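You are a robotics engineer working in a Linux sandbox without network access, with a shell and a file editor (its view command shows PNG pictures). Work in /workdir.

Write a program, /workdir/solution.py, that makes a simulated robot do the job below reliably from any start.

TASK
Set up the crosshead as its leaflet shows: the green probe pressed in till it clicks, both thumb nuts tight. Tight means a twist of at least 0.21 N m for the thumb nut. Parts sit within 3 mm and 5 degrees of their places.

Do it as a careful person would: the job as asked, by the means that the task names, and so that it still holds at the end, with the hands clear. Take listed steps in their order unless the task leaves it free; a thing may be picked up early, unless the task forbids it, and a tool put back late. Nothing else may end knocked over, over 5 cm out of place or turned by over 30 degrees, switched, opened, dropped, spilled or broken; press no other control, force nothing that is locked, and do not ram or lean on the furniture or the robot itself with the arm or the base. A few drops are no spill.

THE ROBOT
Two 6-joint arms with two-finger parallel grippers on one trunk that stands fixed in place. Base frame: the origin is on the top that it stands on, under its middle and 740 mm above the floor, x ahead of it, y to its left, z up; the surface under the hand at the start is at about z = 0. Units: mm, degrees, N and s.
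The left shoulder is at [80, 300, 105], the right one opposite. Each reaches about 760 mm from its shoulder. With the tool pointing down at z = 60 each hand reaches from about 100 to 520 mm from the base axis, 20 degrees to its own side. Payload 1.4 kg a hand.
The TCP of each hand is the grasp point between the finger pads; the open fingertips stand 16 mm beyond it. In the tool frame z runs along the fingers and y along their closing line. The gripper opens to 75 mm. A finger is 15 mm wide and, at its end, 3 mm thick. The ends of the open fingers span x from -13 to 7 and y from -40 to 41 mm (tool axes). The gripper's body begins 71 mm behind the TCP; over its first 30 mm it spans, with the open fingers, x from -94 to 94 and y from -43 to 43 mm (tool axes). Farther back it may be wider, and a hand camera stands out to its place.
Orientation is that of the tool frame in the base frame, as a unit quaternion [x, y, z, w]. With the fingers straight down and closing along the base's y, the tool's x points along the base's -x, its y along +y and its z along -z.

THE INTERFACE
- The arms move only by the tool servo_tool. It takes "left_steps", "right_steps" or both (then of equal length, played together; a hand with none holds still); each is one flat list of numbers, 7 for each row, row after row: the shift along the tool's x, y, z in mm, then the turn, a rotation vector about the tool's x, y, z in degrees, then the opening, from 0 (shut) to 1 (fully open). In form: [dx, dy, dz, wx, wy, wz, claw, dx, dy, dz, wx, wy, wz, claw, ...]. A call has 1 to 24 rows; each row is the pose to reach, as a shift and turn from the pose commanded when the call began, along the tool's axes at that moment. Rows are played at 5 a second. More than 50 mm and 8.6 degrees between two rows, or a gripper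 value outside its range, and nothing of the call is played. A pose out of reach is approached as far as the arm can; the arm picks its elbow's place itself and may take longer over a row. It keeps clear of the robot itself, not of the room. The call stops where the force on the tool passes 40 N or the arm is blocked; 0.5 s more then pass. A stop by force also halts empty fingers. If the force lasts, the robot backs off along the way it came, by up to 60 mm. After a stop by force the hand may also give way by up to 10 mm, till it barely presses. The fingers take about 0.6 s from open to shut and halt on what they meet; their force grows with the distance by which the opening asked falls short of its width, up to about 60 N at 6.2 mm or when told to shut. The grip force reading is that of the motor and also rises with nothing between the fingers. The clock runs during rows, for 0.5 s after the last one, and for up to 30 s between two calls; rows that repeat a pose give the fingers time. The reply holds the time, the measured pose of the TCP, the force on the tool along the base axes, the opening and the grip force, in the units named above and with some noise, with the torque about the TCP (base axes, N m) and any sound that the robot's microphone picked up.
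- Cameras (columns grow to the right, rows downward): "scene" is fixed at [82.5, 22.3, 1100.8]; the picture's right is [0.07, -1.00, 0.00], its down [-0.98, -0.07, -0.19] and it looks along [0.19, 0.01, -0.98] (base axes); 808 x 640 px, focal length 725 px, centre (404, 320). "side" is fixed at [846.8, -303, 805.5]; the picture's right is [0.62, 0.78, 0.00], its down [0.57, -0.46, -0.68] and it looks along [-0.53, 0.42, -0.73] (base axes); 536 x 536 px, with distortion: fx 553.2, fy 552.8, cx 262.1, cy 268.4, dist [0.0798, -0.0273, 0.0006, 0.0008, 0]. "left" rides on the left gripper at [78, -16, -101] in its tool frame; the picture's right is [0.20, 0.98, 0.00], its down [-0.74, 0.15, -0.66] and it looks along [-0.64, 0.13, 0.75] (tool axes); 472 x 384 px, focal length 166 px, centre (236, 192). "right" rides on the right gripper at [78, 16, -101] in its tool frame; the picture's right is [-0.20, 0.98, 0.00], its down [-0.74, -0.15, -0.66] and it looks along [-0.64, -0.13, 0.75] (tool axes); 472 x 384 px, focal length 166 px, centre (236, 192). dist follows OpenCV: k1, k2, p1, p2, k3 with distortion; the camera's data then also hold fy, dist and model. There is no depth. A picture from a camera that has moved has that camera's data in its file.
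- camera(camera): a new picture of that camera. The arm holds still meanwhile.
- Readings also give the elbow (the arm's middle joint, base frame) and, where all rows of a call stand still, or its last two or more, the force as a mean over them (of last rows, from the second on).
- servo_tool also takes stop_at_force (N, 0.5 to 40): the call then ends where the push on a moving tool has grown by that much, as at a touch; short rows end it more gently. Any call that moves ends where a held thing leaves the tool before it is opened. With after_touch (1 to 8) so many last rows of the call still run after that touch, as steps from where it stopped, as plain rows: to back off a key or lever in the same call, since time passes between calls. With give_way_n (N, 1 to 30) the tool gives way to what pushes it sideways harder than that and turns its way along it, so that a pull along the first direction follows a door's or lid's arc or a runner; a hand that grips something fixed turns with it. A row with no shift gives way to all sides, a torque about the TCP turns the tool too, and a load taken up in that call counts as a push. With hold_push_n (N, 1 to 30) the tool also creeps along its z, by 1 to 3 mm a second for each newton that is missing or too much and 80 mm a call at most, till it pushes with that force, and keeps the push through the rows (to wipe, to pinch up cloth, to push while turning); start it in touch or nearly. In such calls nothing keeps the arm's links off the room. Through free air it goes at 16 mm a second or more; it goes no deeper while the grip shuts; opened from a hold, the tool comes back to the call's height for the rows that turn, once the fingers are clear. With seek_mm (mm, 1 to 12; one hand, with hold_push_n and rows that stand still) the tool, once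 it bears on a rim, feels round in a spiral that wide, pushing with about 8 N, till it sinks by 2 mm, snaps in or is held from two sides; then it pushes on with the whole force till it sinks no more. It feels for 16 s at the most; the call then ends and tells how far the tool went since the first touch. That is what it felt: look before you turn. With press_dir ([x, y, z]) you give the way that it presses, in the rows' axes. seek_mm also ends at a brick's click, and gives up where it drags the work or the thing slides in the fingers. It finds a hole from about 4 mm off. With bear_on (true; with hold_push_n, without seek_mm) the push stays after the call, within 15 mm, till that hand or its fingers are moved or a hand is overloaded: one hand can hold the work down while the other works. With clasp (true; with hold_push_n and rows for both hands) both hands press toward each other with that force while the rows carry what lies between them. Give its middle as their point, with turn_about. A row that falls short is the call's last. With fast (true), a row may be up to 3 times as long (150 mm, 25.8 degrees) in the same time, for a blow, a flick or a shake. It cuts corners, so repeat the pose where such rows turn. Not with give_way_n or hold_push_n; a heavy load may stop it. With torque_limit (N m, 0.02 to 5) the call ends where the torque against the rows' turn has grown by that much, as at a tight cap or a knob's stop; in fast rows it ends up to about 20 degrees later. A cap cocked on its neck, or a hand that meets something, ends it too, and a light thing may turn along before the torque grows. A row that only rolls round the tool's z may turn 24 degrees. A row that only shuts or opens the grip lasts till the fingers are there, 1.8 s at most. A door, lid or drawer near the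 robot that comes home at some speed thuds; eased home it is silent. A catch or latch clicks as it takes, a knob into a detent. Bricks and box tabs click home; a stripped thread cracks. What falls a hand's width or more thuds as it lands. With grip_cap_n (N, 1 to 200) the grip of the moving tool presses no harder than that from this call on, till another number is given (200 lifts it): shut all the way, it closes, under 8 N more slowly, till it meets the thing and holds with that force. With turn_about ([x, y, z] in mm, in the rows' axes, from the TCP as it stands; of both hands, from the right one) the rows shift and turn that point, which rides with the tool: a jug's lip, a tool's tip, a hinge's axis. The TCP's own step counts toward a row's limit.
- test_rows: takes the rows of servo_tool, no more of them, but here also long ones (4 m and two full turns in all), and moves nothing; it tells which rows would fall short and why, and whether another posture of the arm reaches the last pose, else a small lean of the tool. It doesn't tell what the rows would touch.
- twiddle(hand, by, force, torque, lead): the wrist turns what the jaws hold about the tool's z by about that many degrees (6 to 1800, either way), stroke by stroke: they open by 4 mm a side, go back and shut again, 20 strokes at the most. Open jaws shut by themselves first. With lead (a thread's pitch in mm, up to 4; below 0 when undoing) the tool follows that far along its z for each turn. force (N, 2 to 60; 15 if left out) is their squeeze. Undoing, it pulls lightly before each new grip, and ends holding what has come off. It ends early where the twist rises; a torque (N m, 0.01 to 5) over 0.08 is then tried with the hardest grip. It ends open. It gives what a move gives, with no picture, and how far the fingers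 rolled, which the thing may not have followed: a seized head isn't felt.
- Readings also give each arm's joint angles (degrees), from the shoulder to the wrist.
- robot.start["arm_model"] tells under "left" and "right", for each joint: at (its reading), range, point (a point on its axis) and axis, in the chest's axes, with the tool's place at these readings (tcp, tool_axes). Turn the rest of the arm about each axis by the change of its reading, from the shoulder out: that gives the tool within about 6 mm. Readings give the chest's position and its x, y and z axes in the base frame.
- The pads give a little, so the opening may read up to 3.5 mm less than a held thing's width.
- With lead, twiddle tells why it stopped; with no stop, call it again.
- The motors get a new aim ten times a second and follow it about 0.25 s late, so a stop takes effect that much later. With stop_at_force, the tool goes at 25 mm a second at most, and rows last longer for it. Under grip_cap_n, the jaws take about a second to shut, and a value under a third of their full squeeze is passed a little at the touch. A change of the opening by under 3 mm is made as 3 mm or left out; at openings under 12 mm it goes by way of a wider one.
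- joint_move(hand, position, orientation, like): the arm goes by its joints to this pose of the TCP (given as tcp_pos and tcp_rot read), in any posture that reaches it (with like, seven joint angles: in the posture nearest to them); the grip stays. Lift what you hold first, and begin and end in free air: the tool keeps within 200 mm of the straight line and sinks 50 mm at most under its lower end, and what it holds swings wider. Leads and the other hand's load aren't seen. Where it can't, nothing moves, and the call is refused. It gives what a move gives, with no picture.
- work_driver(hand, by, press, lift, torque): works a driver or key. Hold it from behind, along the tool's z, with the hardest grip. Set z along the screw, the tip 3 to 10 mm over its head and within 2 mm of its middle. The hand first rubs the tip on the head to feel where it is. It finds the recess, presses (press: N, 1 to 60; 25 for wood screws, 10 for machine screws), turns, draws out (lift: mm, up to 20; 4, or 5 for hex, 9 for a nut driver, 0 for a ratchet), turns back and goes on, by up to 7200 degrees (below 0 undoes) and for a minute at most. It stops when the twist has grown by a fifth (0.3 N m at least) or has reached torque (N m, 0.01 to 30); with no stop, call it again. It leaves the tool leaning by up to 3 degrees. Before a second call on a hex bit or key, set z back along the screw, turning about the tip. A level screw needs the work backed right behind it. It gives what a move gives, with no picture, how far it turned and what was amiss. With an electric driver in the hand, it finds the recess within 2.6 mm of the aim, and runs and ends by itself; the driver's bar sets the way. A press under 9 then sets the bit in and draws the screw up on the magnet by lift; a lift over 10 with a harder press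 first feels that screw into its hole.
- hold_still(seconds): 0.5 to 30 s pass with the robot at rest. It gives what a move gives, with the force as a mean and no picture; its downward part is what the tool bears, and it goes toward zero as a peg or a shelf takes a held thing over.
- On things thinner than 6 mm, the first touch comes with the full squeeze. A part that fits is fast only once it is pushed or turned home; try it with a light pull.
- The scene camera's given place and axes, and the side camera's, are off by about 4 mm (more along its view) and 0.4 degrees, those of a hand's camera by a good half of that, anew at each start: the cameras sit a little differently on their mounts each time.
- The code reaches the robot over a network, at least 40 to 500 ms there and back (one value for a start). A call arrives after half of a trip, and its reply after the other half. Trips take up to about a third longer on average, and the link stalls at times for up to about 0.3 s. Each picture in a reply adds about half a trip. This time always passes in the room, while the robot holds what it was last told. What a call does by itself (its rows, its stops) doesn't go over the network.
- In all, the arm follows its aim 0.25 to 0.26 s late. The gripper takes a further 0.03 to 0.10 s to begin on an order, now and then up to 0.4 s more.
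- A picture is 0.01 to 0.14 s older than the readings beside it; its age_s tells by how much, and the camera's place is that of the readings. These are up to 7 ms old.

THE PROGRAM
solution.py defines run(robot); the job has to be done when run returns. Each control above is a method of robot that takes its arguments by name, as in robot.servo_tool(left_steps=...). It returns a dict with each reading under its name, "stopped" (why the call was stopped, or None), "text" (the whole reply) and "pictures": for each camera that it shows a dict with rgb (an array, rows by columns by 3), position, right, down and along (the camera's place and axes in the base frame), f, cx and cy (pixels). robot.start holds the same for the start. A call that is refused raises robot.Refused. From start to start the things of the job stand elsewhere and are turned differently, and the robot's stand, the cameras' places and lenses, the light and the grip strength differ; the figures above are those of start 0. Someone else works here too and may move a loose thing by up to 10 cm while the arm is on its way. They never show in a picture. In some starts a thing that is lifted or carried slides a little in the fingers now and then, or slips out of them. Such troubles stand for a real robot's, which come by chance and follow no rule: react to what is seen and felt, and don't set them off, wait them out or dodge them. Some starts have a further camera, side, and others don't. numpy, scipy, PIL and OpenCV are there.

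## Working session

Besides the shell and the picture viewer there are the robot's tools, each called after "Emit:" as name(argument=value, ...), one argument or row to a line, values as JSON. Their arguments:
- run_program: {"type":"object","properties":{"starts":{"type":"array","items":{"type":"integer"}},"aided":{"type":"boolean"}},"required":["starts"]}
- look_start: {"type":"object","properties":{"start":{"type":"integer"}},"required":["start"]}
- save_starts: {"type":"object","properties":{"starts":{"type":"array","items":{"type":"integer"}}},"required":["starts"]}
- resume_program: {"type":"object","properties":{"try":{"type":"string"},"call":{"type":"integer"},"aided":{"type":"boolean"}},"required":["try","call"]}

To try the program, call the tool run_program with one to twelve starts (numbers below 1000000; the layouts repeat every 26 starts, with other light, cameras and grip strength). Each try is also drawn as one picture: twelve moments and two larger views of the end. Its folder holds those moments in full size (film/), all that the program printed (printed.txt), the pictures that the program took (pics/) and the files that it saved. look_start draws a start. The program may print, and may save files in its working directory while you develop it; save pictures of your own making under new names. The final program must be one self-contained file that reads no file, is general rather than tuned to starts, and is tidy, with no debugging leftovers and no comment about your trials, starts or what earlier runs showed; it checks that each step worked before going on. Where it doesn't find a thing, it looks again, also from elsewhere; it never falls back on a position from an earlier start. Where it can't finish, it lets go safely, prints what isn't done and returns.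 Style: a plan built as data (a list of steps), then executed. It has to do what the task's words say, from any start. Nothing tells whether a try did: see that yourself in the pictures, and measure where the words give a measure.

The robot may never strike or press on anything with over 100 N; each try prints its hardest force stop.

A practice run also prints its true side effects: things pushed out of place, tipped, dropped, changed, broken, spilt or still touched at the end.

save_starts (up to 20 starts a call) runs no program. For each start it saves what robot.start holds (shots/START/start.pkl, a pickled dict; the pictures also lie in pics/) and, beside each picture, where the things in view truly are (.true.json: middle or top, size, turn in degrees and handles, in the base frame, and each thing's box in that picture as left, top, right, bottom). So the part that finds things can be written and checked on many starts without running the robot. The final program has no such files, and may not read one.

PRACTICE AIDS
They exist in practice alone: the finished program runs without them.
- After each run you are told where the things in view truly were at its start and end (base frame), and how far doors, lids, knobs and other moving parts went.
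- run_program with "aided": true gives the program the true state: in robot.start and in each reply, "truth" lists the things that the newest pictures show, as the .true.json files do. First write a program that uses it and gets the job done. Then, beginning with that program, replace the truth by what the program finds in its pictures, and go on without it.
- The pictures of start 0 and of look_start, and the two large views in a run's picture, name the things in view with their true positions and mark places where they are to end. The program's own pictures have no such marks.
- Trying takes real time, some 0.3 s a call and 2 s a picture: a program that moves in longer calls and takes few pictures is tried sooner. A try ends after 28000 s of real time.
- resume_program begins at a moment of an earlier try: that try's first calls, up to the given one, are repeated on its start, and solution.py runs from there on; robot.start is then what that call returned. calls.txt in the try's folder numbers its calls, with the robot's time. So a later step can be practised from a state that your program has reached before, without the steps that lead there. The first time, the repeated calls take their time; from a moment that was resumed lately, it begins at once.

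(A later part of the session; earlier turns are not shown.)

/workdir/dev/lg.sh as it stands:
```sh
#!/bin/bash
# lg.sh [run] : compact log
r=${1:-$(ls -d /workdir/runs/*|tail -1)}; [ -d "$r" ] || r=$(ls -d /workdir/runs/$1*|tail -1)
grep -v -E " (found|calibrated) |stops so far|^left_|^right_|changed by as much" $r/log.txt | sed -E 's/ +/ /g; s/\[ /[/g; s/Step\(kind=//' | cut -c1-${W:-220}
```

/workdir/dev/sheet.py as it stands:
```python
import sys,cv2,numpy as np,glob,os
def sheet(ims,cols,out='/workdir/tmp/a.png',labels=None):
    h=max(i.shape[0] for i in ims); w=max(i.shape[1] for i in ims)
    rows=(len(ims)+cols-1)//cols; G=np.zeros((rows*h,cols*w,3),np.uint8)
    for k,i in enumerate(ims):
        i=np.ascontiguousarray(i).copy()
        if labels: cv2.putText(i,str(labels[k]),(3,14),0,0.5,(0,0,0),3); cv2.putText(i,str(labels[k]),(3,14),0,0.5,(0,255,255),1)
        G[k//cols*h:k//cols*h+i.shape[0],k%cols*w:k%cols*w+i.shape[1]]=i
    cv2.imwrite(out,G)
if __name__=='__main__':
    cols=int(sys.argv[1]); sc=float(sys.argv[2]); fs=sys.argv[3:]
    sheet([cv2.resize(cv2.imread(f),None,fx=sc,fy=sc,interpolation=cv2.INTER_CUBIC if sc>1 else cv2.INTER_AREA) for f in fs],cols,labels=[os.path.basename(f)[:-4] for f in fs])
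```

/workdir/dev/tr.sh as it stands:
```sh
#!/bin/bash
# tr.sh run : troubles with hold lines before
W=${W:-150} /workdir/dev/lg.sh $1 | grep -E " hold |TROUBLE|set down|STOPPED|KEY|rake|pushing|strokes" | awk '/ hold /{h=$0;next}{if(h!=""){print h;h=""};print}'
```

```bash
cd /workdir/dev; for s in 7 15 0 3; do echo == $s; W=150 ./lg.sh /workdir/runs/034_start$s | awk '/STATE 19/{p=1} /STATE 23/{p=0} p' | grep -E "hold|TRUTH thumb|peck|sank|stopped at|slid |verified|TROUBLE|KEY|STATE" | sed -E 's/\] \[.*//; s/ t[0-9]+//' | head -60 | tr '\n' '|'; echo; done
```

```text
== 7
440 STATE 19 call 440|440 hold nut left 3.56 tilt 10 [-0.69 0. 6.46] -20 -15 bank -0.00|450 TRUTH thumb nut [418. 95. 24.] 1|452 TRUTH thumb nut [347. 242. 168.] 1|454 TRUTH thumb nut [347. 243. 160.] 0|457 peck [-0.04 3.43 -0.75|458 sank [-0.36 3.93 -1.16|459 TRUTH thumb nut [349. 246. 157.] 1|459 stopped at [-0.18 4.13 10.03|459 slid [-0.97 4.04 0.72]|464 peck [-0.14 0.16 -0.83|465 sank [-0.12 0.07 -1.23|466 TRUTH thumb nut [348. 242. 154.] 0|466 stopped at [-0.9 -1.03 9.75|466 slid [-2.29 -1.16 0.67]|472 peck [0.4 0.59 2.99|473 sank [0.3 0.58 2.97|474 TRUTH thumb nut [351. 244. 157.] 2|474 stopped at [-0.21 0.58 13.42|474 slid [2.75 0.87 0.75]|477 peck [0.85 0.14 0.9 |478 sank [0.72 0.03 0.5 |479 stopped at [1.82 2.23 8.72|479 slid [-0.24 2.11 0.7 ]|484 peck [-1.31 0.55 -0.9 |485 sank [-1.45 0.36 -1.33|486 stopped at [-1.8 -0.74 9.87|486 slid [-2.52 -1. 0.69]|490 peck [-0.33 0.86 2.89|491 sank [-0.47 0.34 2.75|492 stopped at [-0.49 1.46 15.19|492 slid [-0.25 1.48 5.04]|498 peck [0.18 -1.44 4.59|499 sank [-0.07 -1.51 4.66|500 TRUTH thumb nut [349. 240. 157.] 2|500 stopped at [-0.47 -3.01 12.8 |500 slid [1.97 -2.7 0.69]|504 peck [3.08 -0.06 1.13|505 sank [2.92 -0.34 0.89|506 stopped at [4.11 0.31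 9.75|506 slid [3.14 0.36 0.67]|513 peck [-3.58 0.49 0.96|514 sank [-3.78 1.45 0.51|515 TRUTH thumb nut [345. 244. 157.] 2|515 stopped at [-4.56 0.8 11.11|515 slid [-4.06 0.86 0.71]|520 peck [1.79 1.23 1.36|521 sank [1.41 2.37 1.25|522 stopped at [1.66 2.4 10.21|522 slid [1.27 2.32 0.71]|526 peck [-1.85 -2.12 0.66|527 sank [-2.1 -1.71 0.35|528 stopped at [-2.49 -1.22 11.19|528 slid [-1.93 -1.12 0.69]|532 peck [3.3 -1.71 1.12|533 sank [3.12 -0.67 0.84|534 stopped at [4.3 0.84 12.83|534 slid [6.77 0.94 0.68]|539 peck [-2.42 2.01 0.62|540 sank [-2.49 1.93 0.5 |
== 15
480 STATE 19 call 480|480 hold nut left 2.89 tilt 15 [-0.32 0. 6.92] -70 -30 bank -0.00|490 TRUTH thumb nut [238. 7. 26.] 1|492 TRUTH thumb nut [325. 168. 166.] 1|494 TRUTH thumb nut [326. 167. 161.] 0|497 peck [-0.88 4.06 0.14|498 sank [-1.18 3.58 -0.08|499 TRUTH thumb nut [327. 170. 157.] 0|499 stopped at [-0.89 4.08 10.45|499 slid [-1.05 4.03 0.7 ]|503 peck [-0.02 0.53 -0.49|504 sank [-0.28 -0.17 -1.3 |505 sank [-0.31 -0.18 -1.4 |506 TRUTH thumb nut [325. 167. 154.] 0|506 stopped at [-0.32 -0.09 8.65|506 slid [-3.8 -0.49 0.69]|510 peck [0.13 -0.44 3.28|511 sank [-0.23 -0.54 3.2 |512 TRUTH thumb nut [328. 165. 157.] 1|512 stopped at [-0.23 -0.1 12.57|512 slid [2.08 0.06 0.7 ]|514 peck [2.43 -0.19 1.21|515 sank [2.13 -0.54 0.77|516 stopped at [2.18 -1.2 11.12|516 slid [2.65 -0.99 0.7 ]|520 peck [-1.09 0.36 -0.69|521 sank [-1.29 -0.07 -1.51|522 sank [-1.37 -0.11 -1.51|523 stopped at [-1.31 0.01 8.78|523 slid [-4.18 -0.33 0.68]|528 peck [-0.67 1.32 3.15|529 sank [-0.92 1.09 3.14|530 stopped at [-0.85 -0.04 12.67|530 slid [1.82 0.45 0.71]|535 peck [-0.11 -0.71 -0.75|536 sank [-0.28 -0.9 -1.24|537 stopped at [-0.45 0.31 8.43|541 verified nut 0.95 65 0.96 [0.52 0.27 0.95 0.95]|541 STATE 20 call 541|607 TRUTH thumb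 nut [325. 167. 148.] 0|607 verified nut 0.80 60 0.66 [0.78 0.80 0.22 0.30 0.17]|607 STATE 21 call 607|607 hold nut right 6.18 tilt 40 [3.08 0. 9.04] 40 50 bank 0.00|621 TRUTH thumb nut [621. -178. 22.] 2|623 TRUTH thumb nut [324. 84. 171.] 1|625 TRUTH thumb nut [324. 84. 160.] 1|630 peck [2.1 3.98 -0.46|631 sank [1.67 3.13 -1.01|632 TRUTH thumb nut [324. 86. 157.] 1|632 stopped at [2.04 3.76 9.8 |632 slid [-1.24 4.3 0.68]|637 peck [0.6 0.59 1.6 |638 sank [-0.29 0.75 0.68|639 sank [-0.27 1.33 0.46|640 TRUTH thumb nut [329. 84. 157.] 1|640 stopped at [-0.05 -1.48 10.68|640 slid [-0.09 -1.45 0.69]|647 peck [-2.65 -0.26 -0.27|648 sank [-3.18 -0.49 -0.96|649 TRUTH thumb nut [325. 83. 154.] 0|
== 0
698 STATE 19 call 698|699 hold nut left 3.36 tilt 15 [-0.32 0. 6.92] -30 -30 bank -0.00|709 TRUTH thumb nut [146. 138. 29.] 1|711 TRUTH thumb nut [325. 167. 168.] 1|713 TRUTH thumb nut [325. 167. 159.] 1|716 peck [-0.88 4.71 -0.47|717 sank [-1.07 4.18 -0.87|718 TRUTH thumb nut [326. 172. 157.] 1|718 stopped at [-1.02 5.16 10.02|718 slid [-1.98 5.02 0.71]|722 peck [-0.34 0.17 -1.32|723 sank [-0.67 0.28 -1.71|724 TRUTH thumb nut [325. 167. 154.] 0|724 stopped at [-0.49 0.1 8.14|728 verified nut 0.95 63 0.81 [0.44 0.27 0.95 0.94]|728 STATE 20 call 728|793 TRUTH thumb nut [325. 167. 148.] 0|793 verified nut 0.84 62 0.86 [0.84 0.82 0.38 0.22 0.12]|793 STATE 21 call 793|793 hold nut left 4.10 tilt 25 [0.81 0. 7.82] -60 -50 bank -0.00|803 TRUTH thumb nut [325. -143. 23.] 1|805 TRUTH thumb nut [324. 82. 168.] 0|807 TRUTH thumb nut [325. 84. 161.] 1|810 peck [-1.33 3.99 -0.75|811 sank [-1.77 3.46 -1.17|812 TRUTH thumb nut [327. 86. 157.] 1|812 stopped at [-1. 4.26 9.46|812 slid [-3.35 3.97 0.67]|817 peck [-1.39 0.23 -1.14|818 sank [-1.77 0.46 -1.73|819 TRUTH thumb nut [325. 83. 154.] 0|819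 stopped at [-1.68 -0.05 8.16|823 verified nut 0.92 64 0.62 [0.60 0.20 0.92 0.37]|823 STATE 22 call 823|888 TRUTH thumb nut [325. 83. 148.] 0|888 verified nut 0.96 60 1.29 [0.96 0.96 0.32 0.12 0.15]|
== 3
457 STATE 19 call 457|457 hold nut left 3.86 tilt 20 [0.19 0. 7.38] -30 -30 bank -0.00|471 TRUTH thumb nut [371. -60. 23.] 1|473 TRUTH thumb nut [326. 117. 168.] 0|475 TRUTH thumb nut [325. 117. 159.] 1|478 peck [-0.88 3.27 -0.32|479 sank [-1.26 3.36 -0.64|480 TRUTH thumb nut [327. 121. 157.] 0|480 stopped at [-0.66 4.4 10.09|480 slid [-1.48 4.2 0.69]|484 peck [0.09 0.35 1.5 |485 sank [-0.31 0.19 1.05|486 stopped at [-0.65 -0.93 10.66|486 slid [-0.72 -0.95 0.7 ]|489 peck [0.54 0. -0.79|490 sank [0.24 -1.19 -1.02|491 TRUTH thumb nut [325. 117. 154.] 0|491 stopped at [0.23 0.01 8.97|491 slid [-4.01 -0.11 0.69]|496 peck [1.51 0.25 2.89|497 sank [1.18 -0.01 2.77|498 TRUTH thumb nut [329. 114. 157.] 1|498 stopped at [1.08 -0.32 13.08|498 slid [3.89 -0. 0.71]|501 peck [-2.16 -1.16 0.96|502 sank [-2.53 -1.44 0.45|503 TRUTH thumb nut [323. 116. 157.] 1|503 stopped at [-2.14 -1.37 10.3 |503 slid [-2.63 -1.59 0.69]|507 peck [-0.18 2.04 1.15|508 sank [-0.44 1.54 0.84|509 stopped at [-0.71 1.29 10.79|509 slid [-0.64 1.26 0.69]|514 peck [0.28 -0.83 0.92|515 sank [-0.09 -1.37 0.5 |516 TRUTH thumb nut [326. 115. 157.] 2|516 stopped at [0.16 -1.14 10.6 |516 slid [-0.04 -1.16 0.7 ]|521 peck [3.9 0.2 1.41|522 sank [3.61 0.31 1.19|523 stopped at [2.95 0.18 11.52|523 slid [4.19 0.32 0.72]|529 peck [-2.66 -0.85 0.8 |530 sank [-3.16 -0.98 0.31|531 stopped at [-2.49 -0.47 9.9 |531 slid [-3.6 -0.64 0.69]|536 peck [1.23 1.44 0.94|537 sank [0.99 0.56 0.89|538 stopped at [0.63 0.35 10.89|538 slid [0.94 0.39 0.7 ]|542 peck [-2.54 -1.27 0.87|543 sank [-3.35 -0.73 0.49|544 stopped at [-3.27 -1.84 10.61|544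 slid [-3.54 -1.77 0.69]|549 peck [1.68 -1.32 0.92|550 sank [1.25 -0.67 0.83|551 stopped at [1.37 -0.88 10.82|551 slid [1.64 -0.85 0.7 ]|555 peck [-2.22 1.59 0.88|556 sank [-2.77 1.23 0.59|
```

```bash
cd /workdir/dev; cat /workdir/runs/03[2-4]_start*/log.txt | grep verified | awk '{k=$4; a=$5; n[k]++; if(a<0.55){low[k]++; print}} END{for(k in n) print k,n[k],low[k]+0}' | cut -c1-120; W=170 ./lg.sh /workdir/runs/034_start17 | awk '/STATE 18/{p=1} p' | head -40; echo; W=170 ./lg.sh /workdir/runs/034_start11 | grep -B7 -m3 TROUBLE; ./tr.sh /workdir/runs/034_start2 | tail -22
```

```text
59 t102 verified sleeve 0.51 62 -0.16 [0.51 0.44 0.17 0.13 0.11 0.09 0.07 0.09 0.08 0.10 0.08]
160 t251 verified carrier 0.47 100 -0.76 [0.47 0.24 0.15]
398 t556 verified plate 0.35 103 0.05 [0.35 0.29 0.25 0.22 0.08 0.09 0.13 0.10 0.13 0.10 0.10]
69 t119 verified sleeve 0.45 61 0.06 [0.45 0.39 0.30 0.06 0.11 0.14 0.10 0.14 0.14 0.14 0.13]
58 t120 verified sleeve 0.53 63 0.82 [0.53 0.46 0.21 0.11 0.14 0.08 0.08 0.09 0.11 0.10 0.10]
93 t165 verified guider 0.47 79 12.39 [0.30 0.27 0.27 0.32 0.47]
78 t132 verified sleeve 0.39 70 0.18 [0.39 0.35 0.20 0.13 0.07 0.16 0.15 0.06 0.15 0.11 0.14]
101 t208 verified sleeve 0.29 67 -0.41 [0.29 0.31 0.23 0.15 0.10 0.15 0.12 0.12 0.12 0.09 0.07]
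65 t111 verified sleeve 0.49 60 -0.57 [0.49 0.28 0.25 0.12 0.13 0.13 0.09 0.17 0.15 0.08 0.13]
660 t893 verified nut 0.47 62 -2.28 [0.47 0.47 0.31 0.34]
369 t602 verified plate 0.06 104 0.57 [0.06 0.11 0.13 0.09 0.10 0.12 0.13 0.13 0.16 0.13 0.11]
399 t646 verified collar 0.36 48 2.96 [0.33 0.36 0.29 0.28 0.17 0.30 0.21 0.19]
545 t741 verified nut 0.09 59 0.65 [0.18 0.16 0.09 0.09]
heater 80 0
nut 32 2
die 22 0
plate 10 2
ring 22 0
guider 22 1
probe 31 0
carrier 22 1
collar 19 1
sleeve 23 6
399 t646 STATE 18 call 399
399 t646 hold collar right 7.88 tilt 45 [3.89 0. 5.89] 60 60 bank 0.00
400 t653 swept left [-1.02 -14.4 55.91 -29.48 90.13 1.03] [0.68 -0.44 1.04 -1.04 0.14 -1.1 ] [0.73 2.81 1.65] False
402 t660 swept right [26.91 45.32 50.46 39.36 66.41 -25.69] [0.05 1.05 -1.23 1.18 -0.58 -0.39] [0.47 -1.47 2.86] False
403 t660 #141 locate collar agree 0.80 n 64
403 t660 sighted collar [617.27 -40.75 -2.35] [614.61 -41.73 -0.01] 0.80
404 t663 swept right [19.44 55.21 49.29 34.15 61.12 -32.12] [-0.07 0.73 -0.92 0.22 -0.15 -0.39] [-0.28 -2.67 -0.77] False
405 t663 #142 locate collar agree 0.08 n 64
405 t663 TROUBLE the collar is not where it was seen
408 t672 swept left [-74.49 -36.01 89.87 82.54 90.4 -0.5 ] [-0.24 0.41 -0.87 1.03 -0.29 -0.19] [0.28 1.2 -3.74] False
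410 t680 swept right [-74.8 -34.99 88.23 84.02 89.56 -0.5 ] [-0.24 -0.03 -0.14 0.36 0.54 0.64] [1.3 0.46 -1.21] False
412 t684 swept left [-140.16 -34.73 87.48 84.02 89.53 -0.22] [0.12 0.13 0.01 0.42 0.06 0.17] [-0.34 1.26 1.88] False
413 t687 swept right [-140.59 -35.3 88.15 83.92 90.02 0.35] [0.43 0.28 -0.36 0.44 0.35 0.09] [-0.21 1.51 0.09] False
414 t687 hold collar right 13.88 tilt 45 [3.89 0. 5.89] 60 60 bank 0.00
416 t696 swept left [1.82 -15.16 57.87 -30.73 90.29 -0.99] [-1.36 0.41 -1.07 0.76 -0.09 1.13] [2.02 -4.22 -1.62] False
418 t705 swept right [27.33 46.71 47.86 41.07 66.33 -26.25] [0.25 0.21 0.68 -0.55 -0.34 -0.09] [0.15 3.05 3.13] False
419 t705 #143 locate collar agree 0.69 n 64
419 t705 sighted collar [616.22 -40.96 -4.69] [610.9 -43.24 -0.01] 0.59
420 t708 swept right [19.85 53.23 53.81 31.6 61.3 -32.18] [-0.13 1.03 -1.27 0.69 -0.21 -0.21] [-3.14 0.12 -2.96] False
421 t708 #144 locate collar agree 0.37 n 64
421 t708 TROUBLE the collar is not where it was seen
424 t717 swept left [-74.08 -34.54 86.84 84.84 91.19 1.91] [-1.95 -0.52 0.83 0.03 -1.37 -1.18] [0.15 -1.21 2.89] False
426 t725 swept right [-76.39 -34.52 87.1 85.07 88.79 -1.18] [1.32 0.08 -0.23 0.2 1.38 1.36] [-1.41 1.72 1.02] False
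428 t729 swept left [-142.39 -35.58 88.29 84.03 88.27 -1.37] [0.81 0.24 0.08 -0.06 0.68 0.56] [0.14 -3.42 -0.19] False
429 t732 swept right [-140.1 -34.89 87.39 84.12 90.08 0.4 ] [0.86 0.16 0.02 0.11 0.82 0.48] [-0.17 0.12 2.51] False
432 t739 swept left [0.74 -34.46 87.51 84.26 90.79 0.8 ] [-0.49 -0.13 0.48 -0.31 -0.41 -0.39] [1.09 -0.35 0.64] False
433 t744 swept right [0.82 -34.8 87.76 84.24 90.88 0.21] [0.41 0.01 0.02 -0.08 -0.09 0.15] [-0.09 -0.29 0.24] False
434 t744 rake right 6.83 [0.89 0.04 -0.46] [0.89 0.04 -0.46] [0.89 0.04 -0.46] [0.38 0.52 0.77] [inf inf inf inf inf 6.83 8.32 8.33 9.97 9.81]
435 t753 swept left [-0.3 -14.69 56.34 -29.19 89.65 -0.57] [-0.29 -0.22 0.75 -1.02 -0.14 0.11] [1.7 0.38 0.32] False
436 t758 swept right [6.59 39.38 79.51 -4.99 92.49 60.66] [0.2 0.55 -0.53 -0.12 -0. 0.25] [-1.11 4.96 -0.18] False
437 t758 #145 locate collar agree 0.50 n 64
437 t758 TROUBLE the collar is not where it was seen
440 t766 swept left [-74.64 -35.36 88.45 83.61 90.37 0.89] [-0.78 -0.14 0.43 0.09 -0.4 -0.62] [0.6 -0.18 -0.55] False
442 t774 swept right [-75.09 -35.38 88.23 83.78 89.69 0.09] [-0.08 0.34 -0.71 0.83 -0. -0.23] [0.56 0.76 0.19] False
444 t777 swept left [-139.62 -34.95 87.9 84.14 89.82 -0.08] [-1.01 -0.08 0.4 -0.2 -0.32 -0.58] [1.14 0.99 0.08] False
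445 t781 swept right [-141.9 -34.23 86.86 84.72 88.88 -1.51] [1.78 -0.32 0.36 0.02 1.21 1.32] [-2.06 1.94 2.27] False
448 t788 swept left [-1.1 -34.86 88.05 84.11 89.5 -0.79] [0.64 -0.24 0.38 -0.35 0.23 0.23] [0.03 2.15 -0.81] False
449 t793 swept right [1.74 -35.08 87.84 84.21 91.63 1.94] [-0.31 -0.19 0.22 -0.3 -0.68 -0.83] [-0.93 1.21 0.56] False
450 t793 hold collar right 7.71 tilt 45 [3.89 0. 5.89] 0 60 bank 0.00
451 t798 swept left [0.31 -15.11 57.27 -30.32 90.37 0.09] [-0.11 0.11 -0.03 -0.28 -0.06 0.17] [-0.41 0.01 -0.24] False

3 t11 block [0.95 0.67 0.89 0.68] [1.00 1.00 0.00 0.74]
3 t11 rack 1.02 [487.65 -391.59] 4.00
3 t11 leaflet 0.93 [592.23 -145.58] 0.00
3 t11 STATE 2 call 3
4 t11 STATE 3 call 4
5 t19 STOPPED stopped in row 22 (left hand): the arm was blocked; the commanded pose is now the measured one
5 t19 swept left [0.04 -14.69 56.85 -29.94 90.97 0.94] [0.53 0.14 -0.11 0.43 0.13 0.66] [2.88 1.97 -0.32] False
5 t19 TROUBLE the left arm fell short: stopped in row 22 (left hand): the arm was blocked; the commanded pose is now the measured one
6 t20 anchored False [0.84 -14.66 56.79 -29.5 91.2 1.02] [0.56 -14.56 56.74 -29.51 91.1 1.6 ]
7 t25 swept left [-75.71 -35.15 88.28 83.99 89.8 -1.7 ] [1.03 0.09 -0.2 0.64 0.12 2.16] [-2.74 0.13 -1.06] False
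9 t32 STOPPED stopped in row 22 (left hand): the arm was blocked; the commanded pose is now the measured one
9 t32 swept left [0.51 -14.27 56.02 -29.2 90.55 2.09] [0.95 0.23 -0.28 0.44 0.25 1.68] [4.5 -1.47 0.52] False
9 t32 TROUBLE the left arm fell short: stopped in row 22 (left hand): the arm was blocked; the commanded pose is now the measured one
--
28 t80 swept left [52.9 7. 83.12 40.49 84.19 -2.35] [0.13 0.32 0.04 0.18 0.02 -0.33] [-0.7 4.93 -2.35] False
29 t80 #7 locate block agree 0.17 n 182
29 t80 #8 locate block agree 0.78 n 227
30 t85 swept left [84.85 36.91 46.95 78.25 143.85 79.67] [0.29 0.41 -0.16 -0.01 0.16 0.25] [3.18 2.68 1.38] False
31 t85 #9 locate block agree 0.29 n 227
31 t85 #10 locate block agree 0.97 n 216
32 t91 swept left [41.06 32.66 46.5 74.57 44.11 -75. ] [-0.19 0.24 0.19 6.2 -0.45 -0.15] [18.75 -13.4 8.32] False
32 t91 TROUBLE the left arm fell short: it was held back
320 t431 hold probe left 6.95 tilt 25 [0.81 0. 37.32] -40 0 bank -0.00
350 t475 TROUBLE the probe stands too high
355 t488 hold probe left 10.87 tilt 55 [5.38 0. 39.51] 0 0 bank 0.00
383 t526 TROUBLE the probe stands too high
388 t538 hold probe right 11.53 tilt 40 [3.08 0. 38.54] 0 0 bank 0.00
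462 t626 TROUBLE the probe stands too high
468 t641 hold probe right 14.24 tilt 68 [6.7 0. 40.08] 0 0 bank 0.00
503 t694 TROUBLE the probe stands too high
506 t701 KEY servo_tool left hand out of reach, approached as far as the arm can row 18 (row 18: the arm would meet the other arm; short by 13.0 mm an
506 t701 TROUBLE the left arm fell short: left hand out of reach, approached as far as the arm can
508 t703 KEY servo_tool right hand out of reach, approached as far as the arm can row 1 (row 1: the arm would meet the other arm; short by 7.0 mm and 
510 t705 KEY servo_tool left hand out of reach, approached as far as the arm can row 1 (row 1: the arm would meet the other arm; short by 14.0 mm and 
510 t705 TROUBLE the left arm fell short: left hand out of reach, approached as far as the arm can
512 t707 KEY servo_tool right hand out of reach, approached as far as the arm can row 1 (row 1: the arm would meet the other arm; short by 8.0 mm and 
514 t708 KEY servo_tool left hand out of reach, approached as far as the arm can row 1 (row 1: the arm would meet the other arm; short by 13.0 mm and 
514 t708 TROUBLE the left arm fell short: left hand out of reach, approached as far as the arm can
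516 t710 KEY servo_tool right hand out of reach, approached as far as the arm can row 1 (row 1: the arm would meet the other arm; short by 6.0 mm and 
```

```bash
cd /workdir/dev; R=/workdir/runs/034_start17; W=170 ./lg.sh $R | awk '/STATE 16/{p=1} /STATE 18/{p=0} p' | grep -v swept | cut -c1-130| head -70; python sheet.py 5 0.8 $R/f12[6-9].jpg $R/f13[0-9].jpg $R/f14[0-5].jpg
```

```text
339 t555 STATE 16 call 339
339 t555 hold plate left 10.62 tilt 5 [-0.92 0. 2.48] 13 -90 bank -0.00
341 t560 #121 locate plate agree 0.71 n 141
341 t560 sighted plate [486.24 230.26 -1.12] [485.93 230.53 -0.04] 0.70
343 t563 #122 locate plate agree 0.64 n 136
343 t563 sighted plate [485.52 228.94 0.27] [485.6 229.04 0.01] 0.61
347 t569 at grasp [-0.29 0.33 -0.99 0.04 -0.14 0.18] [2.7 -0.4 0.3]
348 t571 shut 41.80 59.60 [-0.06 0.05 -0.12 0.01 -0.14 -0.08] [1.21 -0.08 0.84]
350 t572 #123 grip plate agree 0.67 n 141
352 t578 #124 locate block agree 0.87 n 121
352 t578 #125 locate block agree 0.87 n 141
352 t578 #126 grip plate agree 0.83 n 141
354 t581 #127 locate block agree 0.73 n 123
356 t583 above -0.20 0.00 [0.18 0.12 2.43]
357 t585 peck [-0.27 -0.04 -5.85] [0.16 -0.54 1.26 0.09 0.08 0.04]
358 t587 sank [0.06 -0.14 -19.24] [1. -0.02 1.98 -0.02 0.34 0.02]
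359 t588 sank [-0.61 -0.24 -33.22] [0.67 -0.28 1.36 0.01 0.24 0. ]
360 t590 sank [-0.49 -0.75 -38.55] [0.22 -1.36 -0.93 0.29 0.18 0.02]
361 t591 sank [-0.05 -1.81 -45.56] [0.82 -0.68 0.45 0.13 0.35 -0. ]
362 t593 sank [0.14 -1.49 -51.23] [1.06 -0.42 -0.2 0.05 0.44 0.02]
363 t594 sank [-0.27 -1.14 -54.95] [0.69 -0.66 -1.77 0.1 0.3 0.01]
364 t596 sank [0.03 -1.11 -55.13] [0.37 0.21 -4.67 -0.04 0.11 -0.01]
365 t596 #128 locate block agree 0.94 n 101
365 t596 stopped at [0.33 -0.8 -25.47] [0.2 0. ]
369 t602 #129 locate block agree 0.91 n 137
369 t602 #130 inspect plate agree 0.06 n 104
369 t602 verified plate 0.06 104 0.57 [0.06 0.11 0.13 0.09 0.10 0.12 0.13 0.13 0.16 0.13 0.11]
369 t602 STATE 17 call 369
369 t602 hold collar left 4.89 tilt 35 [2.28 0. 5.15] 0 -10 bank 0.00
371 t608 #131 locate collar agree 0.97 n 64
371 t608 sighted collar [412.16 95.47 -0.19] [411.94 95.37 -0. ] 0.97
373 t611 #132 locate collar agree 0.92 n 64
373 t611 sighted collar [411.54 96.4 0.93] [412.93 96.57 0.02] 0.92
376 t615 at grasp [-0.61 -0.46 -0.27 0.26 0.04 -0.07] [-0.6 -0.4 1.3]
377 t616 shut 20.70 59.90 [0.4 -0.25 0.66 0.35 -0.06 0.12] [-0.23 0.17 0.37]
379 t618 #133 grip collar agree 0.67 n 55
381 t622 #134 locate block agree 0.71 n 45
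381 t622 #135 locate block agree 0.71 n 48
381 t622 #136 grip collar agree 0.95 n 54
383 t625 #137 locate block agree 0.77 n 50
386 t628 above -1.32 0.00 [-1.67 -0.37 1.58]
387 t630 peck [0.43 0.85 -3.82] [-1.14 -0.03 -0.83 -0.02 -0.33 0.03]
388 t632 sank [0.22 1.1 -11.05] [-0.27 1.04 -1.06 -0.23 -0.23 -0.1 ]
389 t633 sank [0.79 1.1 -23.63] [-0.84 0.84 1.02 -0.11 -0.06 -0.11]
390 t635 sank [-0.28 0.59 -27.94] [-0.95 1.6 -2.61 -0.26 0.04 -0.18]
391 t636 sank [0. 0.67 -34.64] [-2.32 0.32 -0.49 0. 0.02 0.02]
392 t638 sank [-0.32 0.78 -39.83] [-0.72 0.58 -0.82 -0.05 0.36 -0.05]
393 t639 sank [-0.13 1.15 -43.76] [-0.42 0.12 -1.38 0.03 0.38 -0.02]
394 t641 sank [-0.22 0.77 -44.05] [1.54 0.98 -3.54 -0.16 0.58 -0.12]
395 t641 #138 locate block agree 0.79 n 88
395 t641 stopped at [-1.4 -0. -23.66] [1.32 0. ]
399 t646 #139 locate block agree 0.80 n 79
399 t646 #140 inspect collar agree 0.36 n 48
399 t646 verified collar 0.36 48 2.96 [0.33 0.36 0.29 0.28 0.17 0.30 0.21 0.19]
```

View /workdir/tmp/a.png

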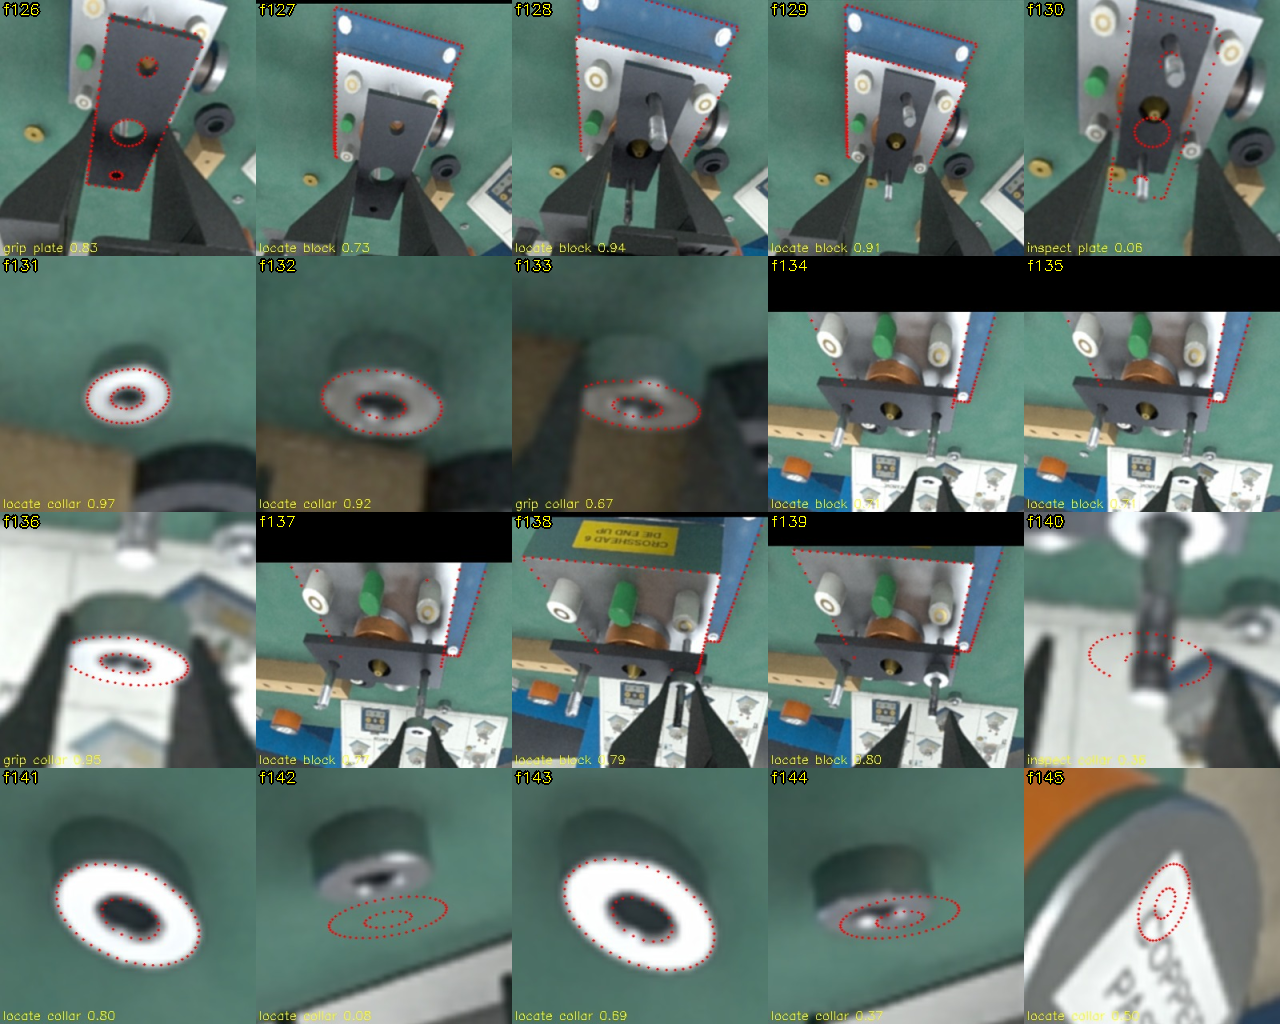

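```bash
cd /workdir/dev; R=/workdir/runs/034_start17; W=170 ./lg.sh $R | awk '/STATE 7/{p=1} /STATE 10/{p=0} p' | grep -v -E "swept|locate block" | cut -c1-130| head -70; ls $R/film; ls $R/*.png
```

```text
108 t199 STATE 7 call 108
108 t199 hold ring left 3.17 tilt 10 [-0.69 0. 3.96] 10 -80 bank 0.00
110 t205 #37 locate ring agree 0.71 n 138
110 t205 sighted ring [333.73 367.46 0.23] [333.73 367.45 0.02] 0.69
112 t208 #38 locate ring agree 0.86 n 159
112 t208 sighted ring [334.4 366.65 -0.14] [334.3 366.65 -0.01] 0.84
115 t212 at grasp [-0.14 0.18 -0.24 0.18 -0.05 0.17] [1.6 -0.2 0.9]
116 t214 shut 53.00 60.60 [-0.03 -0.01 0.23 -0.01 -0.05 0.26] [0.69 0.04 0.92]
118 t216 TRUTH melt ring [336. 369. 30.] 1
118 t216 #39 grip ring agree 0.90 n 139
120 t222 TRUTH melt ring [324. 225. 128.] 1
120 t222 #42 grip ring agree 0.79 n 148
122 t225 TRUTH melt ring [323. 224. 99.] 1
125 t229 above -0.40 0.00 [-0.16 0.75 2.69]
126 t231 peck [-0.17 -0.02 -4.83] [-0.17 -0.41 -0.32 0.09 -0.04 -0.02]
127 t232 sank [0.49 0.14 -8.65] [-0.65 0.01 -3.38 -0. -0.29 -0.01]
128 t234 sank [0.45 -0.06 -9.06] [0.36 -0.06 -4.51 0.02 0.11 -0. ]
129 t234 TRUTH melt ring [325. 225. 88.] 0
129 t234 stopped at [0.21 -0.17 0.3 ] [0.4 0. ]
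133 t240 #46 inspect ring agree 0.70 n 106
133 t240 verified ring 0.70 106 0.70 [0.69 0.70 0.44 0.23]
133 t240 STATE 8 call 133
133 t240 hold carrier left 3.18 tilt 10 [-0.69 0. 8.96] 40 -70 bank -0.00
135 t246 #47 locate carrier agree 0.83 n 104
135 t246 sighted carrier [287.02 534.44 -2.66] [287.09 533.32 -0.04] 0.75
137 t249 #48 locate carrier agree 0.89 n 109
137 t249 sighted carrier [286.69 533.82 -0.34] [286.53 533.65 -0.03] 0.89
141 t254 at grasp [-0.21 -0.01 -0.23 0.01 -0.04 0.13] [0. 0.4 0.1]
142 t257 shut 53.50 59.80 [-0.61 -0.89 0.06 0.14 -0.24 0.09] [0.92 1.38 1.39]
144 t258 TRUTH die carrier [292. 534. 33.] 1
144 t258 #49 grip carrier agree 0.83 n 103
146 t265 TRUTH die carrier [325. 221. 133.] 0
146 t265 #52 grip carrier agree 0.80 n 108
148 t268 TRUTH die carrier [325. 226. 112.] 0
149 t270 above -0.40 0.00 [-0.42 0.22 3.71]
150 t272 peck [-0.45 0.84 -2.23] [-1.8 0.28 -2.74 -0.08 -0.59 0.01]
151 t274 sank [-0.62 -0.53 -7.02] [0.35 0.07 -1.52 0.02 0.18 -0.03]
152 t275 sank [-0.4 -0.71 -7.22] [0.01 0.37 -4.91 -0.08 -0. 0. ]
153 t275 TRUTH die carrier [324. 226. 101.] 0
153 t275 stopped at [-0.67 -0.35 -0.62] [0.4 0. ]
157 t280 #56 inspect carrier agree 0.83 n 105
157 t280 verified carrier 0.83 105 -0.72 [0.82 0.83 0.15]
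157 t280 STATE 9 call 157
159 t280 hold die left 14.33 tilt -13 [-1.43 0. 12.12] -80 -265 bank -0.00
161 t287 #57 locate die agree 0.88 n 85
161 t287 sighted die [164.61 256.77 7.54] [165.22 257.43 0.01] 0.73
163 t289 #58 locate die agree 0.99 n 85
163 t289 sighted die [165.25 257.64 2.37] [165.67 256.91 0.03] 1.00
166 t294 at grasp [-0.28 -0.08 -0.24 0.12 0.02 0.11] [-0.6 -0.3 0.5]
167 t296 shut 30.40 59.90 [-0.47 -0.33 0.01 -0.21 0.24 0.07] [0.76 0.02 1.15]
169 t298 TRUTH nosed die [173. 259. 41.] 1
169 t298 #59 grip die agree 0.98 n 82
172 t306 TRUTH nosed die [323. 227. 134.] 0
172 t306 #62 grip die agree 0.91 n 76
174 t308 TRUTH nosed die [325. 227. 128.] 0
176 t311 above 0.50 0.00 [-0.09 -0.6 2.64]
177 t313 peck [0.29 1.62 -3.99] [1.03 0.88 -0.6 -0.23 0.19 -0.13]
178 t314 sank [1.2 1.83 -8.35] [1.18 -0.51 -2.08 -0.1 0.21 -0.12]
179 t316 sank [1.48 2.07 -8.78] [0.76 0.77 -4.44 -0.14 0.22 -0.12]
180 t316 TRUTH nosed die [324. 226. 117.] 1
180 t316 stopped at [0.89 1.8 0.09] [-0.5 0. ]
184 t321 #66 inspect die agree 0.87 n 85
184 t321 verified die 0.87 85 0.59 [0.87 0.85 0.85 0.29]
00_0s.png
01_39s.png
02_101s.png
03_163s.png
04_253s.png
05_397s.png
06_643s.png
07_725s.png
08_774s.png
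09_829s.png
10_891s.png
11_956s.png
/workdir/runs/034_start17/film.png
```

```bash
cd /workdir/dev; R=/workdir/runs/034_start17; W=170 ./lg.sh $R | awk '/STATE 10/{p=1} /STATE 16/{p=0} p' | grep -E "hold|TRUTH (die c|nosed)|TROUBLE|KEY|STOP|verified|STATE|pushing|set down" | cut -c1-150; grep -E "found" $R/log.txt | head -2 | cut -c1-600; python sheet.py 3 0.75 $R/film/04* $R/film/05* $R/film/06*
```

```text
184 t321 STATE 10 call 184
184 t321 hold heater left 4.69 tilt 5 [-0.92 0. 40.48] -40 20 bank -0.00
210 t362 verified heater 0.87 103 -0.41 [0.87 0.61 0.58 0.50 0.40 0.28 0.29 0.25 0.19 0.20 0.20 0.16 0.18 0.21]
210 t362 STATE 11 call 210
210 t362 hold heater left 4.88 tilt 5 [-0.92 0. 40.48] -50 -20 bank -0.00
236 t401 verified heater 0.86 73 -0.57 [0.86 0.62 0.49 0.40 0.28 0.24 0.19 0.17 0.14 0.18 0.18 0.20 0.20 0.19]
236 t401 STATE 12 call 236
237 t401 hold heater left 6.83 tilt 50 [4.66 0. 44.21] -60 -50 bank -0.00
265 t443 verified heater 0.80 103 0.13 [0.80 0.50 0.46 0.29 0.23 0.29 0.17 0.23 0.09 0.16 0.27 0.15 0.23 0.23]
265 t443 STATE 13 call 265
265 t443 hold heater left 5.66 tilt 35 [2.28 0. 43.15] 10 10 bank -0.00
293 t486 verified heater 0.75 103 0.46 [0.75 0.59 0.48 0.48 0.43 0.39 0.37 0.39 0.36 0.43 0.40 0.36 0.40 0.34]
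293 t486 STATE 14 call 293
293 t486 hold probe left 5.96 tilt 25 [0.81 0. 37.32] -30 0 bank -0.00
323 t529 verified probe 0.94 86 -0.32 [0.48 0.56 0.94 0.88 0.81 0.49 0.39 0.37 0.27]
323 t529 STATE 15 call 323
323 t529 pushing left 5.14 [27.73 -5.88 114.25 70.52 88.49 -63.36] [0. -0. -1.]
335 t550 KEY servo_tool heard snap
339 t555 verified probe 0.89 82 -0.59 [0.89 0.68 0.45 0.36 0.32 0.29 0.37 0.37 0.34]
4 t11 found 15 of 15 ('carrier', 1.11, [285.0, 532.0]) ('sleeve', 1.06, [553.0, 524.0]) ('guider', 1.05, [504.0, 334.0]) ('die', 1.04, [167.0, 255.0]) ('nut', 1.04, [199.0, 48.0]) ('nut', 1.04, [299.0, 61.0]) ('collar', 1.03, [614.0, -40.0]) ('collar', 1.03, [413.0, 95.0]) ('plate', 1.03, [485.0, 229.0]) ('heater', 1.02, [352.0, 13.0]) ('probe', 1.02, [464.0, 92.0]) ('heater', 1.01, [356.0, 71.0]) ('heater', 1.01, [302.0, -173.0]) ('heater', 1.01, [513.0, 119.0]) ('ring', 0.84, [334.0, 366.0])
411 t680 found 3 of 3 ('nut', 1.04, [199.0, 48.0]) ('nut', 1.04, [299.0, 61.0]) ('collar', 0.51, [614.0, -40.0])
```

View /workdir/tmp/a.png

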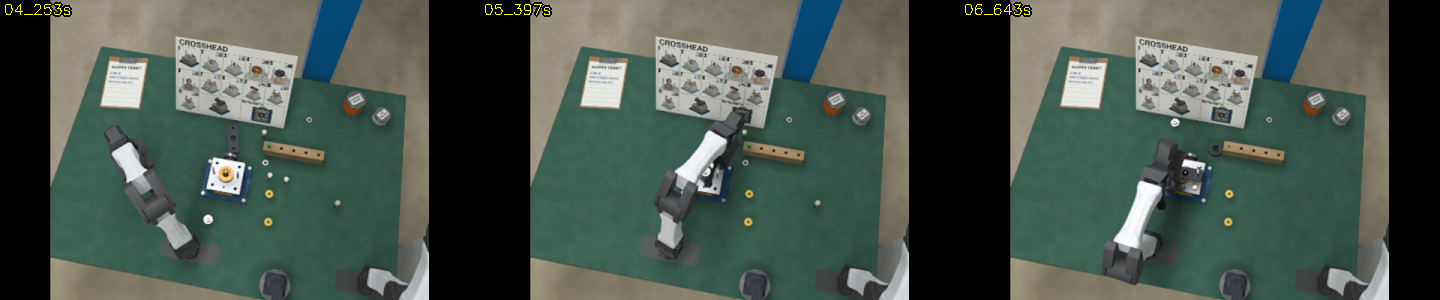

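```bash
cd /workdir/dev; R=/workdir/runs/034_start17; grep -n TRUTH $R/log.txt | tail -12 | cut -c1-120; grep -E "inspect|#.* grip (heater|probe)" $R/log.txt | cut -c1-60 | tr '\n' '|'; python sheet.py 6 0.7 $(grep -E "#.* locate block" $R/log.txt | awk -v R=$R '$1>=180 && $1<=352 && !s[$1]++ {printf "%s/f%03d.jpg ",R,substr($3,2)}')
```

```text
295:251 t424 TRUTH cartridge heater [286. 265. 108.] 1
299:253 t426 TRUTH cartridge heater [287. 264. 101.] 1
308:261 t438 TRUTH cartridge heater [285. 265.  61.] 0
324:276 t461 TRUTH cartridge heater [518. 121.  57.] 1
327:278 t466 TRUTH cartridge heater [283. 184. 108.] 1
331:280 t468 TRUTH cartridge heater [286. 185. 102.] 1
339:289 t480 TRUTH cartridge heater [285. 185.  61.] 1
355:304 t503 TRUTH heat probe [471.  95.  80.] 0
358:306 t507 TRUTH heat probe [282. 224. 105.] 0
362:308 t510 TRUTH heat probe [282. 226.  95.] 1
370:319 t524 TRUTH heat probe [283. 225.  78.] 1
387:339 t555 TRUTH heat probe [283. 225.  69.] 1
80 t157 #26 inspect sleeve agree 0.62 n 67|108 t199 #36 inspect guider agree 0.70 n 80|133 t240 #46 inspect ring agree 0.70 n 106|157 t280 #56 inspect carrier agree 0.83 n 105|184 t321 #66 inspect die agree 0.87 n 85|194 t339 #69 grip heater agree 0.86 n 134|196 t343 #72 grip heater agree 0.74 n 135|210 t362 #76 inspect heater agree 0.87 n 103|220 t378 #79 grip heater agree 0.83 n 135|222 t381 #82 grip heater agree 0.78 n 135|236 t401 #86 inspect heater agree 0.86 n 73|249 t418 #89 grip heater agree 0.76 n 133|251 t424 #92 grip heater agree 0.61 n 141|265 t443 #96 inspect heater agree 0.80 n 103|276 t461 #99 grip heater agree 0.71 n 140|278 t466 #102 grip heater agree 0.82 n 147|293 t486 #106 inspect heater agree 0.75 n 103|304 t503 #109 grip probe agree 0.82 n 92|306 t507 #112 grip probe agree 0.85 n 96|323 t529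 #116 inspect probe agree 0.94 n 86|339 t555 #120 inspect probe agree 0.89 n 82|369 t602 #130 inspect plate agree 0.06 n 104|399 t646 #140 inspect collar agree 0.36 n 48|
```

View /workdir/tmp/a.png

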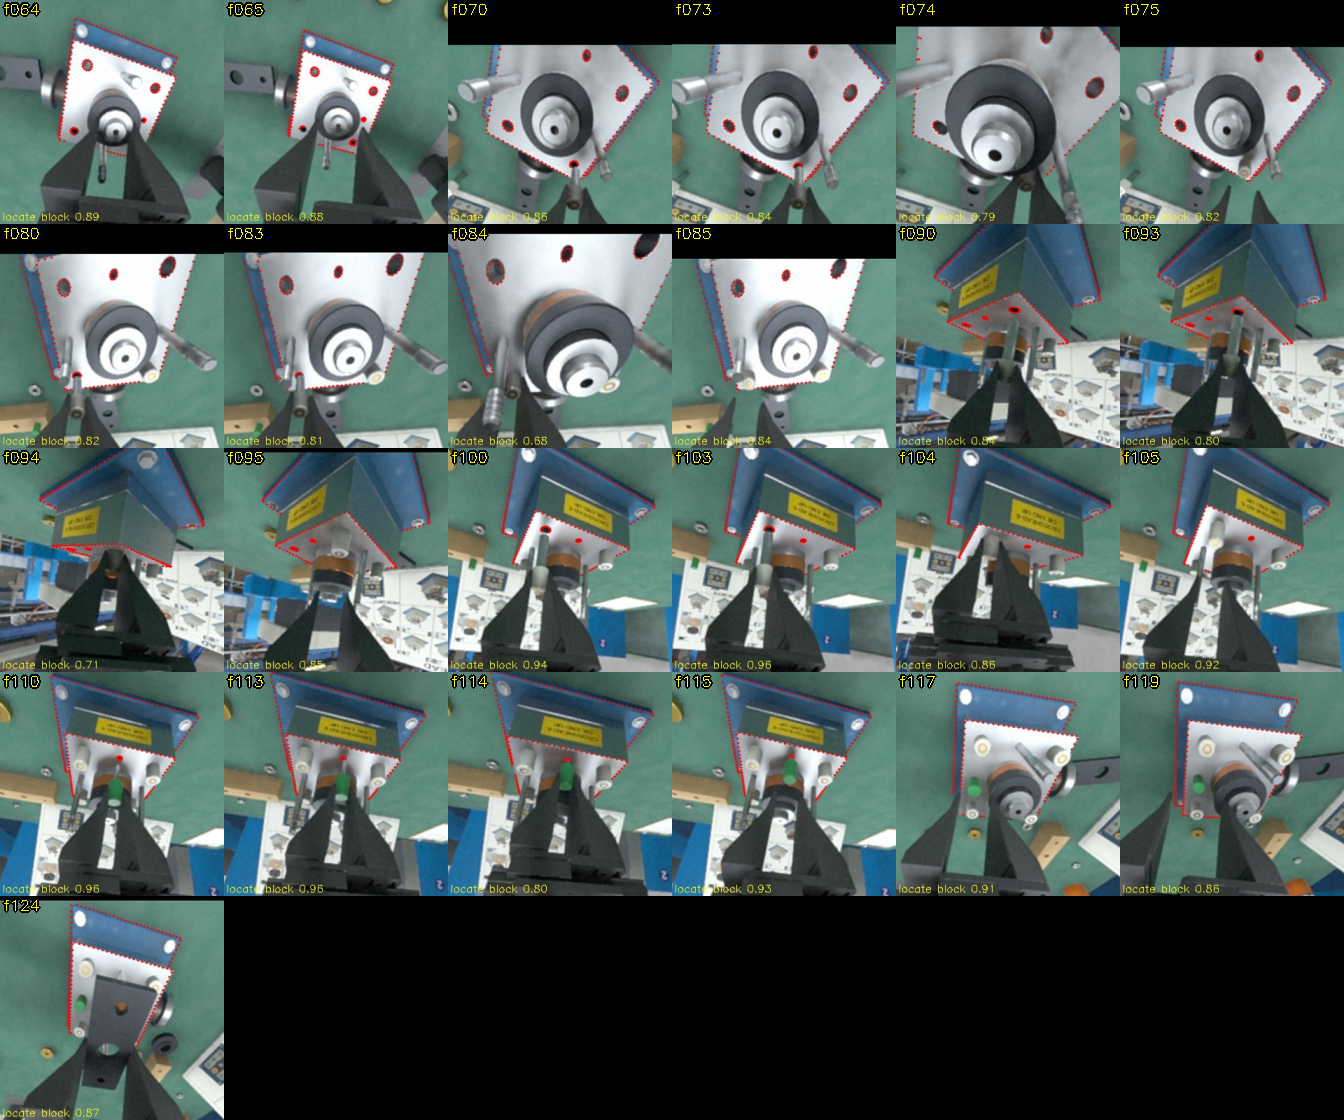

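```bash
cd /workdir/dev; R=/workdir/runs/034_start17; grep -E "^(339|34[0-9]|35[0-2]) " $R/log.txt | cut -c1-200; ls $R/pics | grep png | tr '\n' ' ' | cut -c1-2000 | tr ' ' '\n' | tail -0; sed -n '339,354p' $R/calls.txt | cut -c1-200; ls $R/pics/*left.png | sed -n '70,90p' | xargs -n1 basename | tr '\n' ' '
```

```text
339 t555 TRUTH heat probe [283. 225.  69.] 1
339 t555 #119 locate block agree 0.86 n 134
339 t555 #120 inspect probe agree 0.89 n 82
339 t555 verified probe 0.89 82 -0.59 [0.89 0.68 0.45 0.36 0.32 0.29 0.37 0.37 0.34]
339 t555 STATE 16 call 339
339 t555 hold plate left 10.62 tilt 5 [-0.92  0.    2.48] 13 -90 bank -0.00
340 t560 swept left [-2.01 43.48 46.68 83.88 90.15 15.01] [-0.17  0.69 -1.11  0.59 -0.03  0.25] [-1.35  1.91 -0.02] False
341 t560 #121 locate plate agree 0.71 n 141
341 t560 sighted plate [486.24 230.26  -1.12] [485.93 230.53  -0.04] 0.70
342 t563 swept left [ 6.93 43.49 63.79 66.93 90.38 23.72] [-0.01 -0.25  0.11 -0.06  0.23  0.18] [ 0.9  -1.88 -1.4 ] False
343 t563 #122 locate plate agree 0.64 n 136
343 t563 sighted plate [485.52 228.94   0.27] [485.6  229.04   0.01] 0.61
347 t569 at grasp [-0.29  0.33 -0.99  0.04 -0.14  0.18] [ 2.7 -0.4  0.3]
348 t571 shut 41.80 59.60 [-0.06  0.05 -0.12  0.01 -0.14 -0.08] [ 1.21 -0.08  0.84]
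350 t572 #123 grip plate agree 0.67 n 141
351 t578 swept left [ 20.01   2.71  89.49  85.82  83.   -65.  ] [-0.16 -0.88 -0.27  0.23  0.19 -0.74] [-2.09 -1.42 -2.88] True
352 t578 #124 locate block agree 0.87 n 121
352 t578 #125 locate block agree 0.87 n 141
352 t578 #126 grip plate agree 0.83 n 141
339 555.0 s camera
340 559.8 s servo_tool
341 560.2 s camera
342 563.3 s servo_tool
343 563.7 s camera
344 565.4 s servo_tool
345 566.7 s servo_tool
346 567.8 s servo_tool
347 568.9 s servo_tool
348 570.7 s servo_tool
349 572.1 s servo_tool
350 572.6 s camera
351 578.2 s servo_tool
352 578.6 s camera
353 580.6 s servo_tool
354 581.0 s camera
316_left.png 319_left.png 321_left.png 330_left.png 334_left.png 337_left.png 339_left.png 346_left.png 348_left.png 350_left.png 362_left.png 366_left.png 369_left.png 383_left.png 385_left.png 387_left.png 394_left.png 397_left.png 399_left.png 410_left.png 414_left.png 
```

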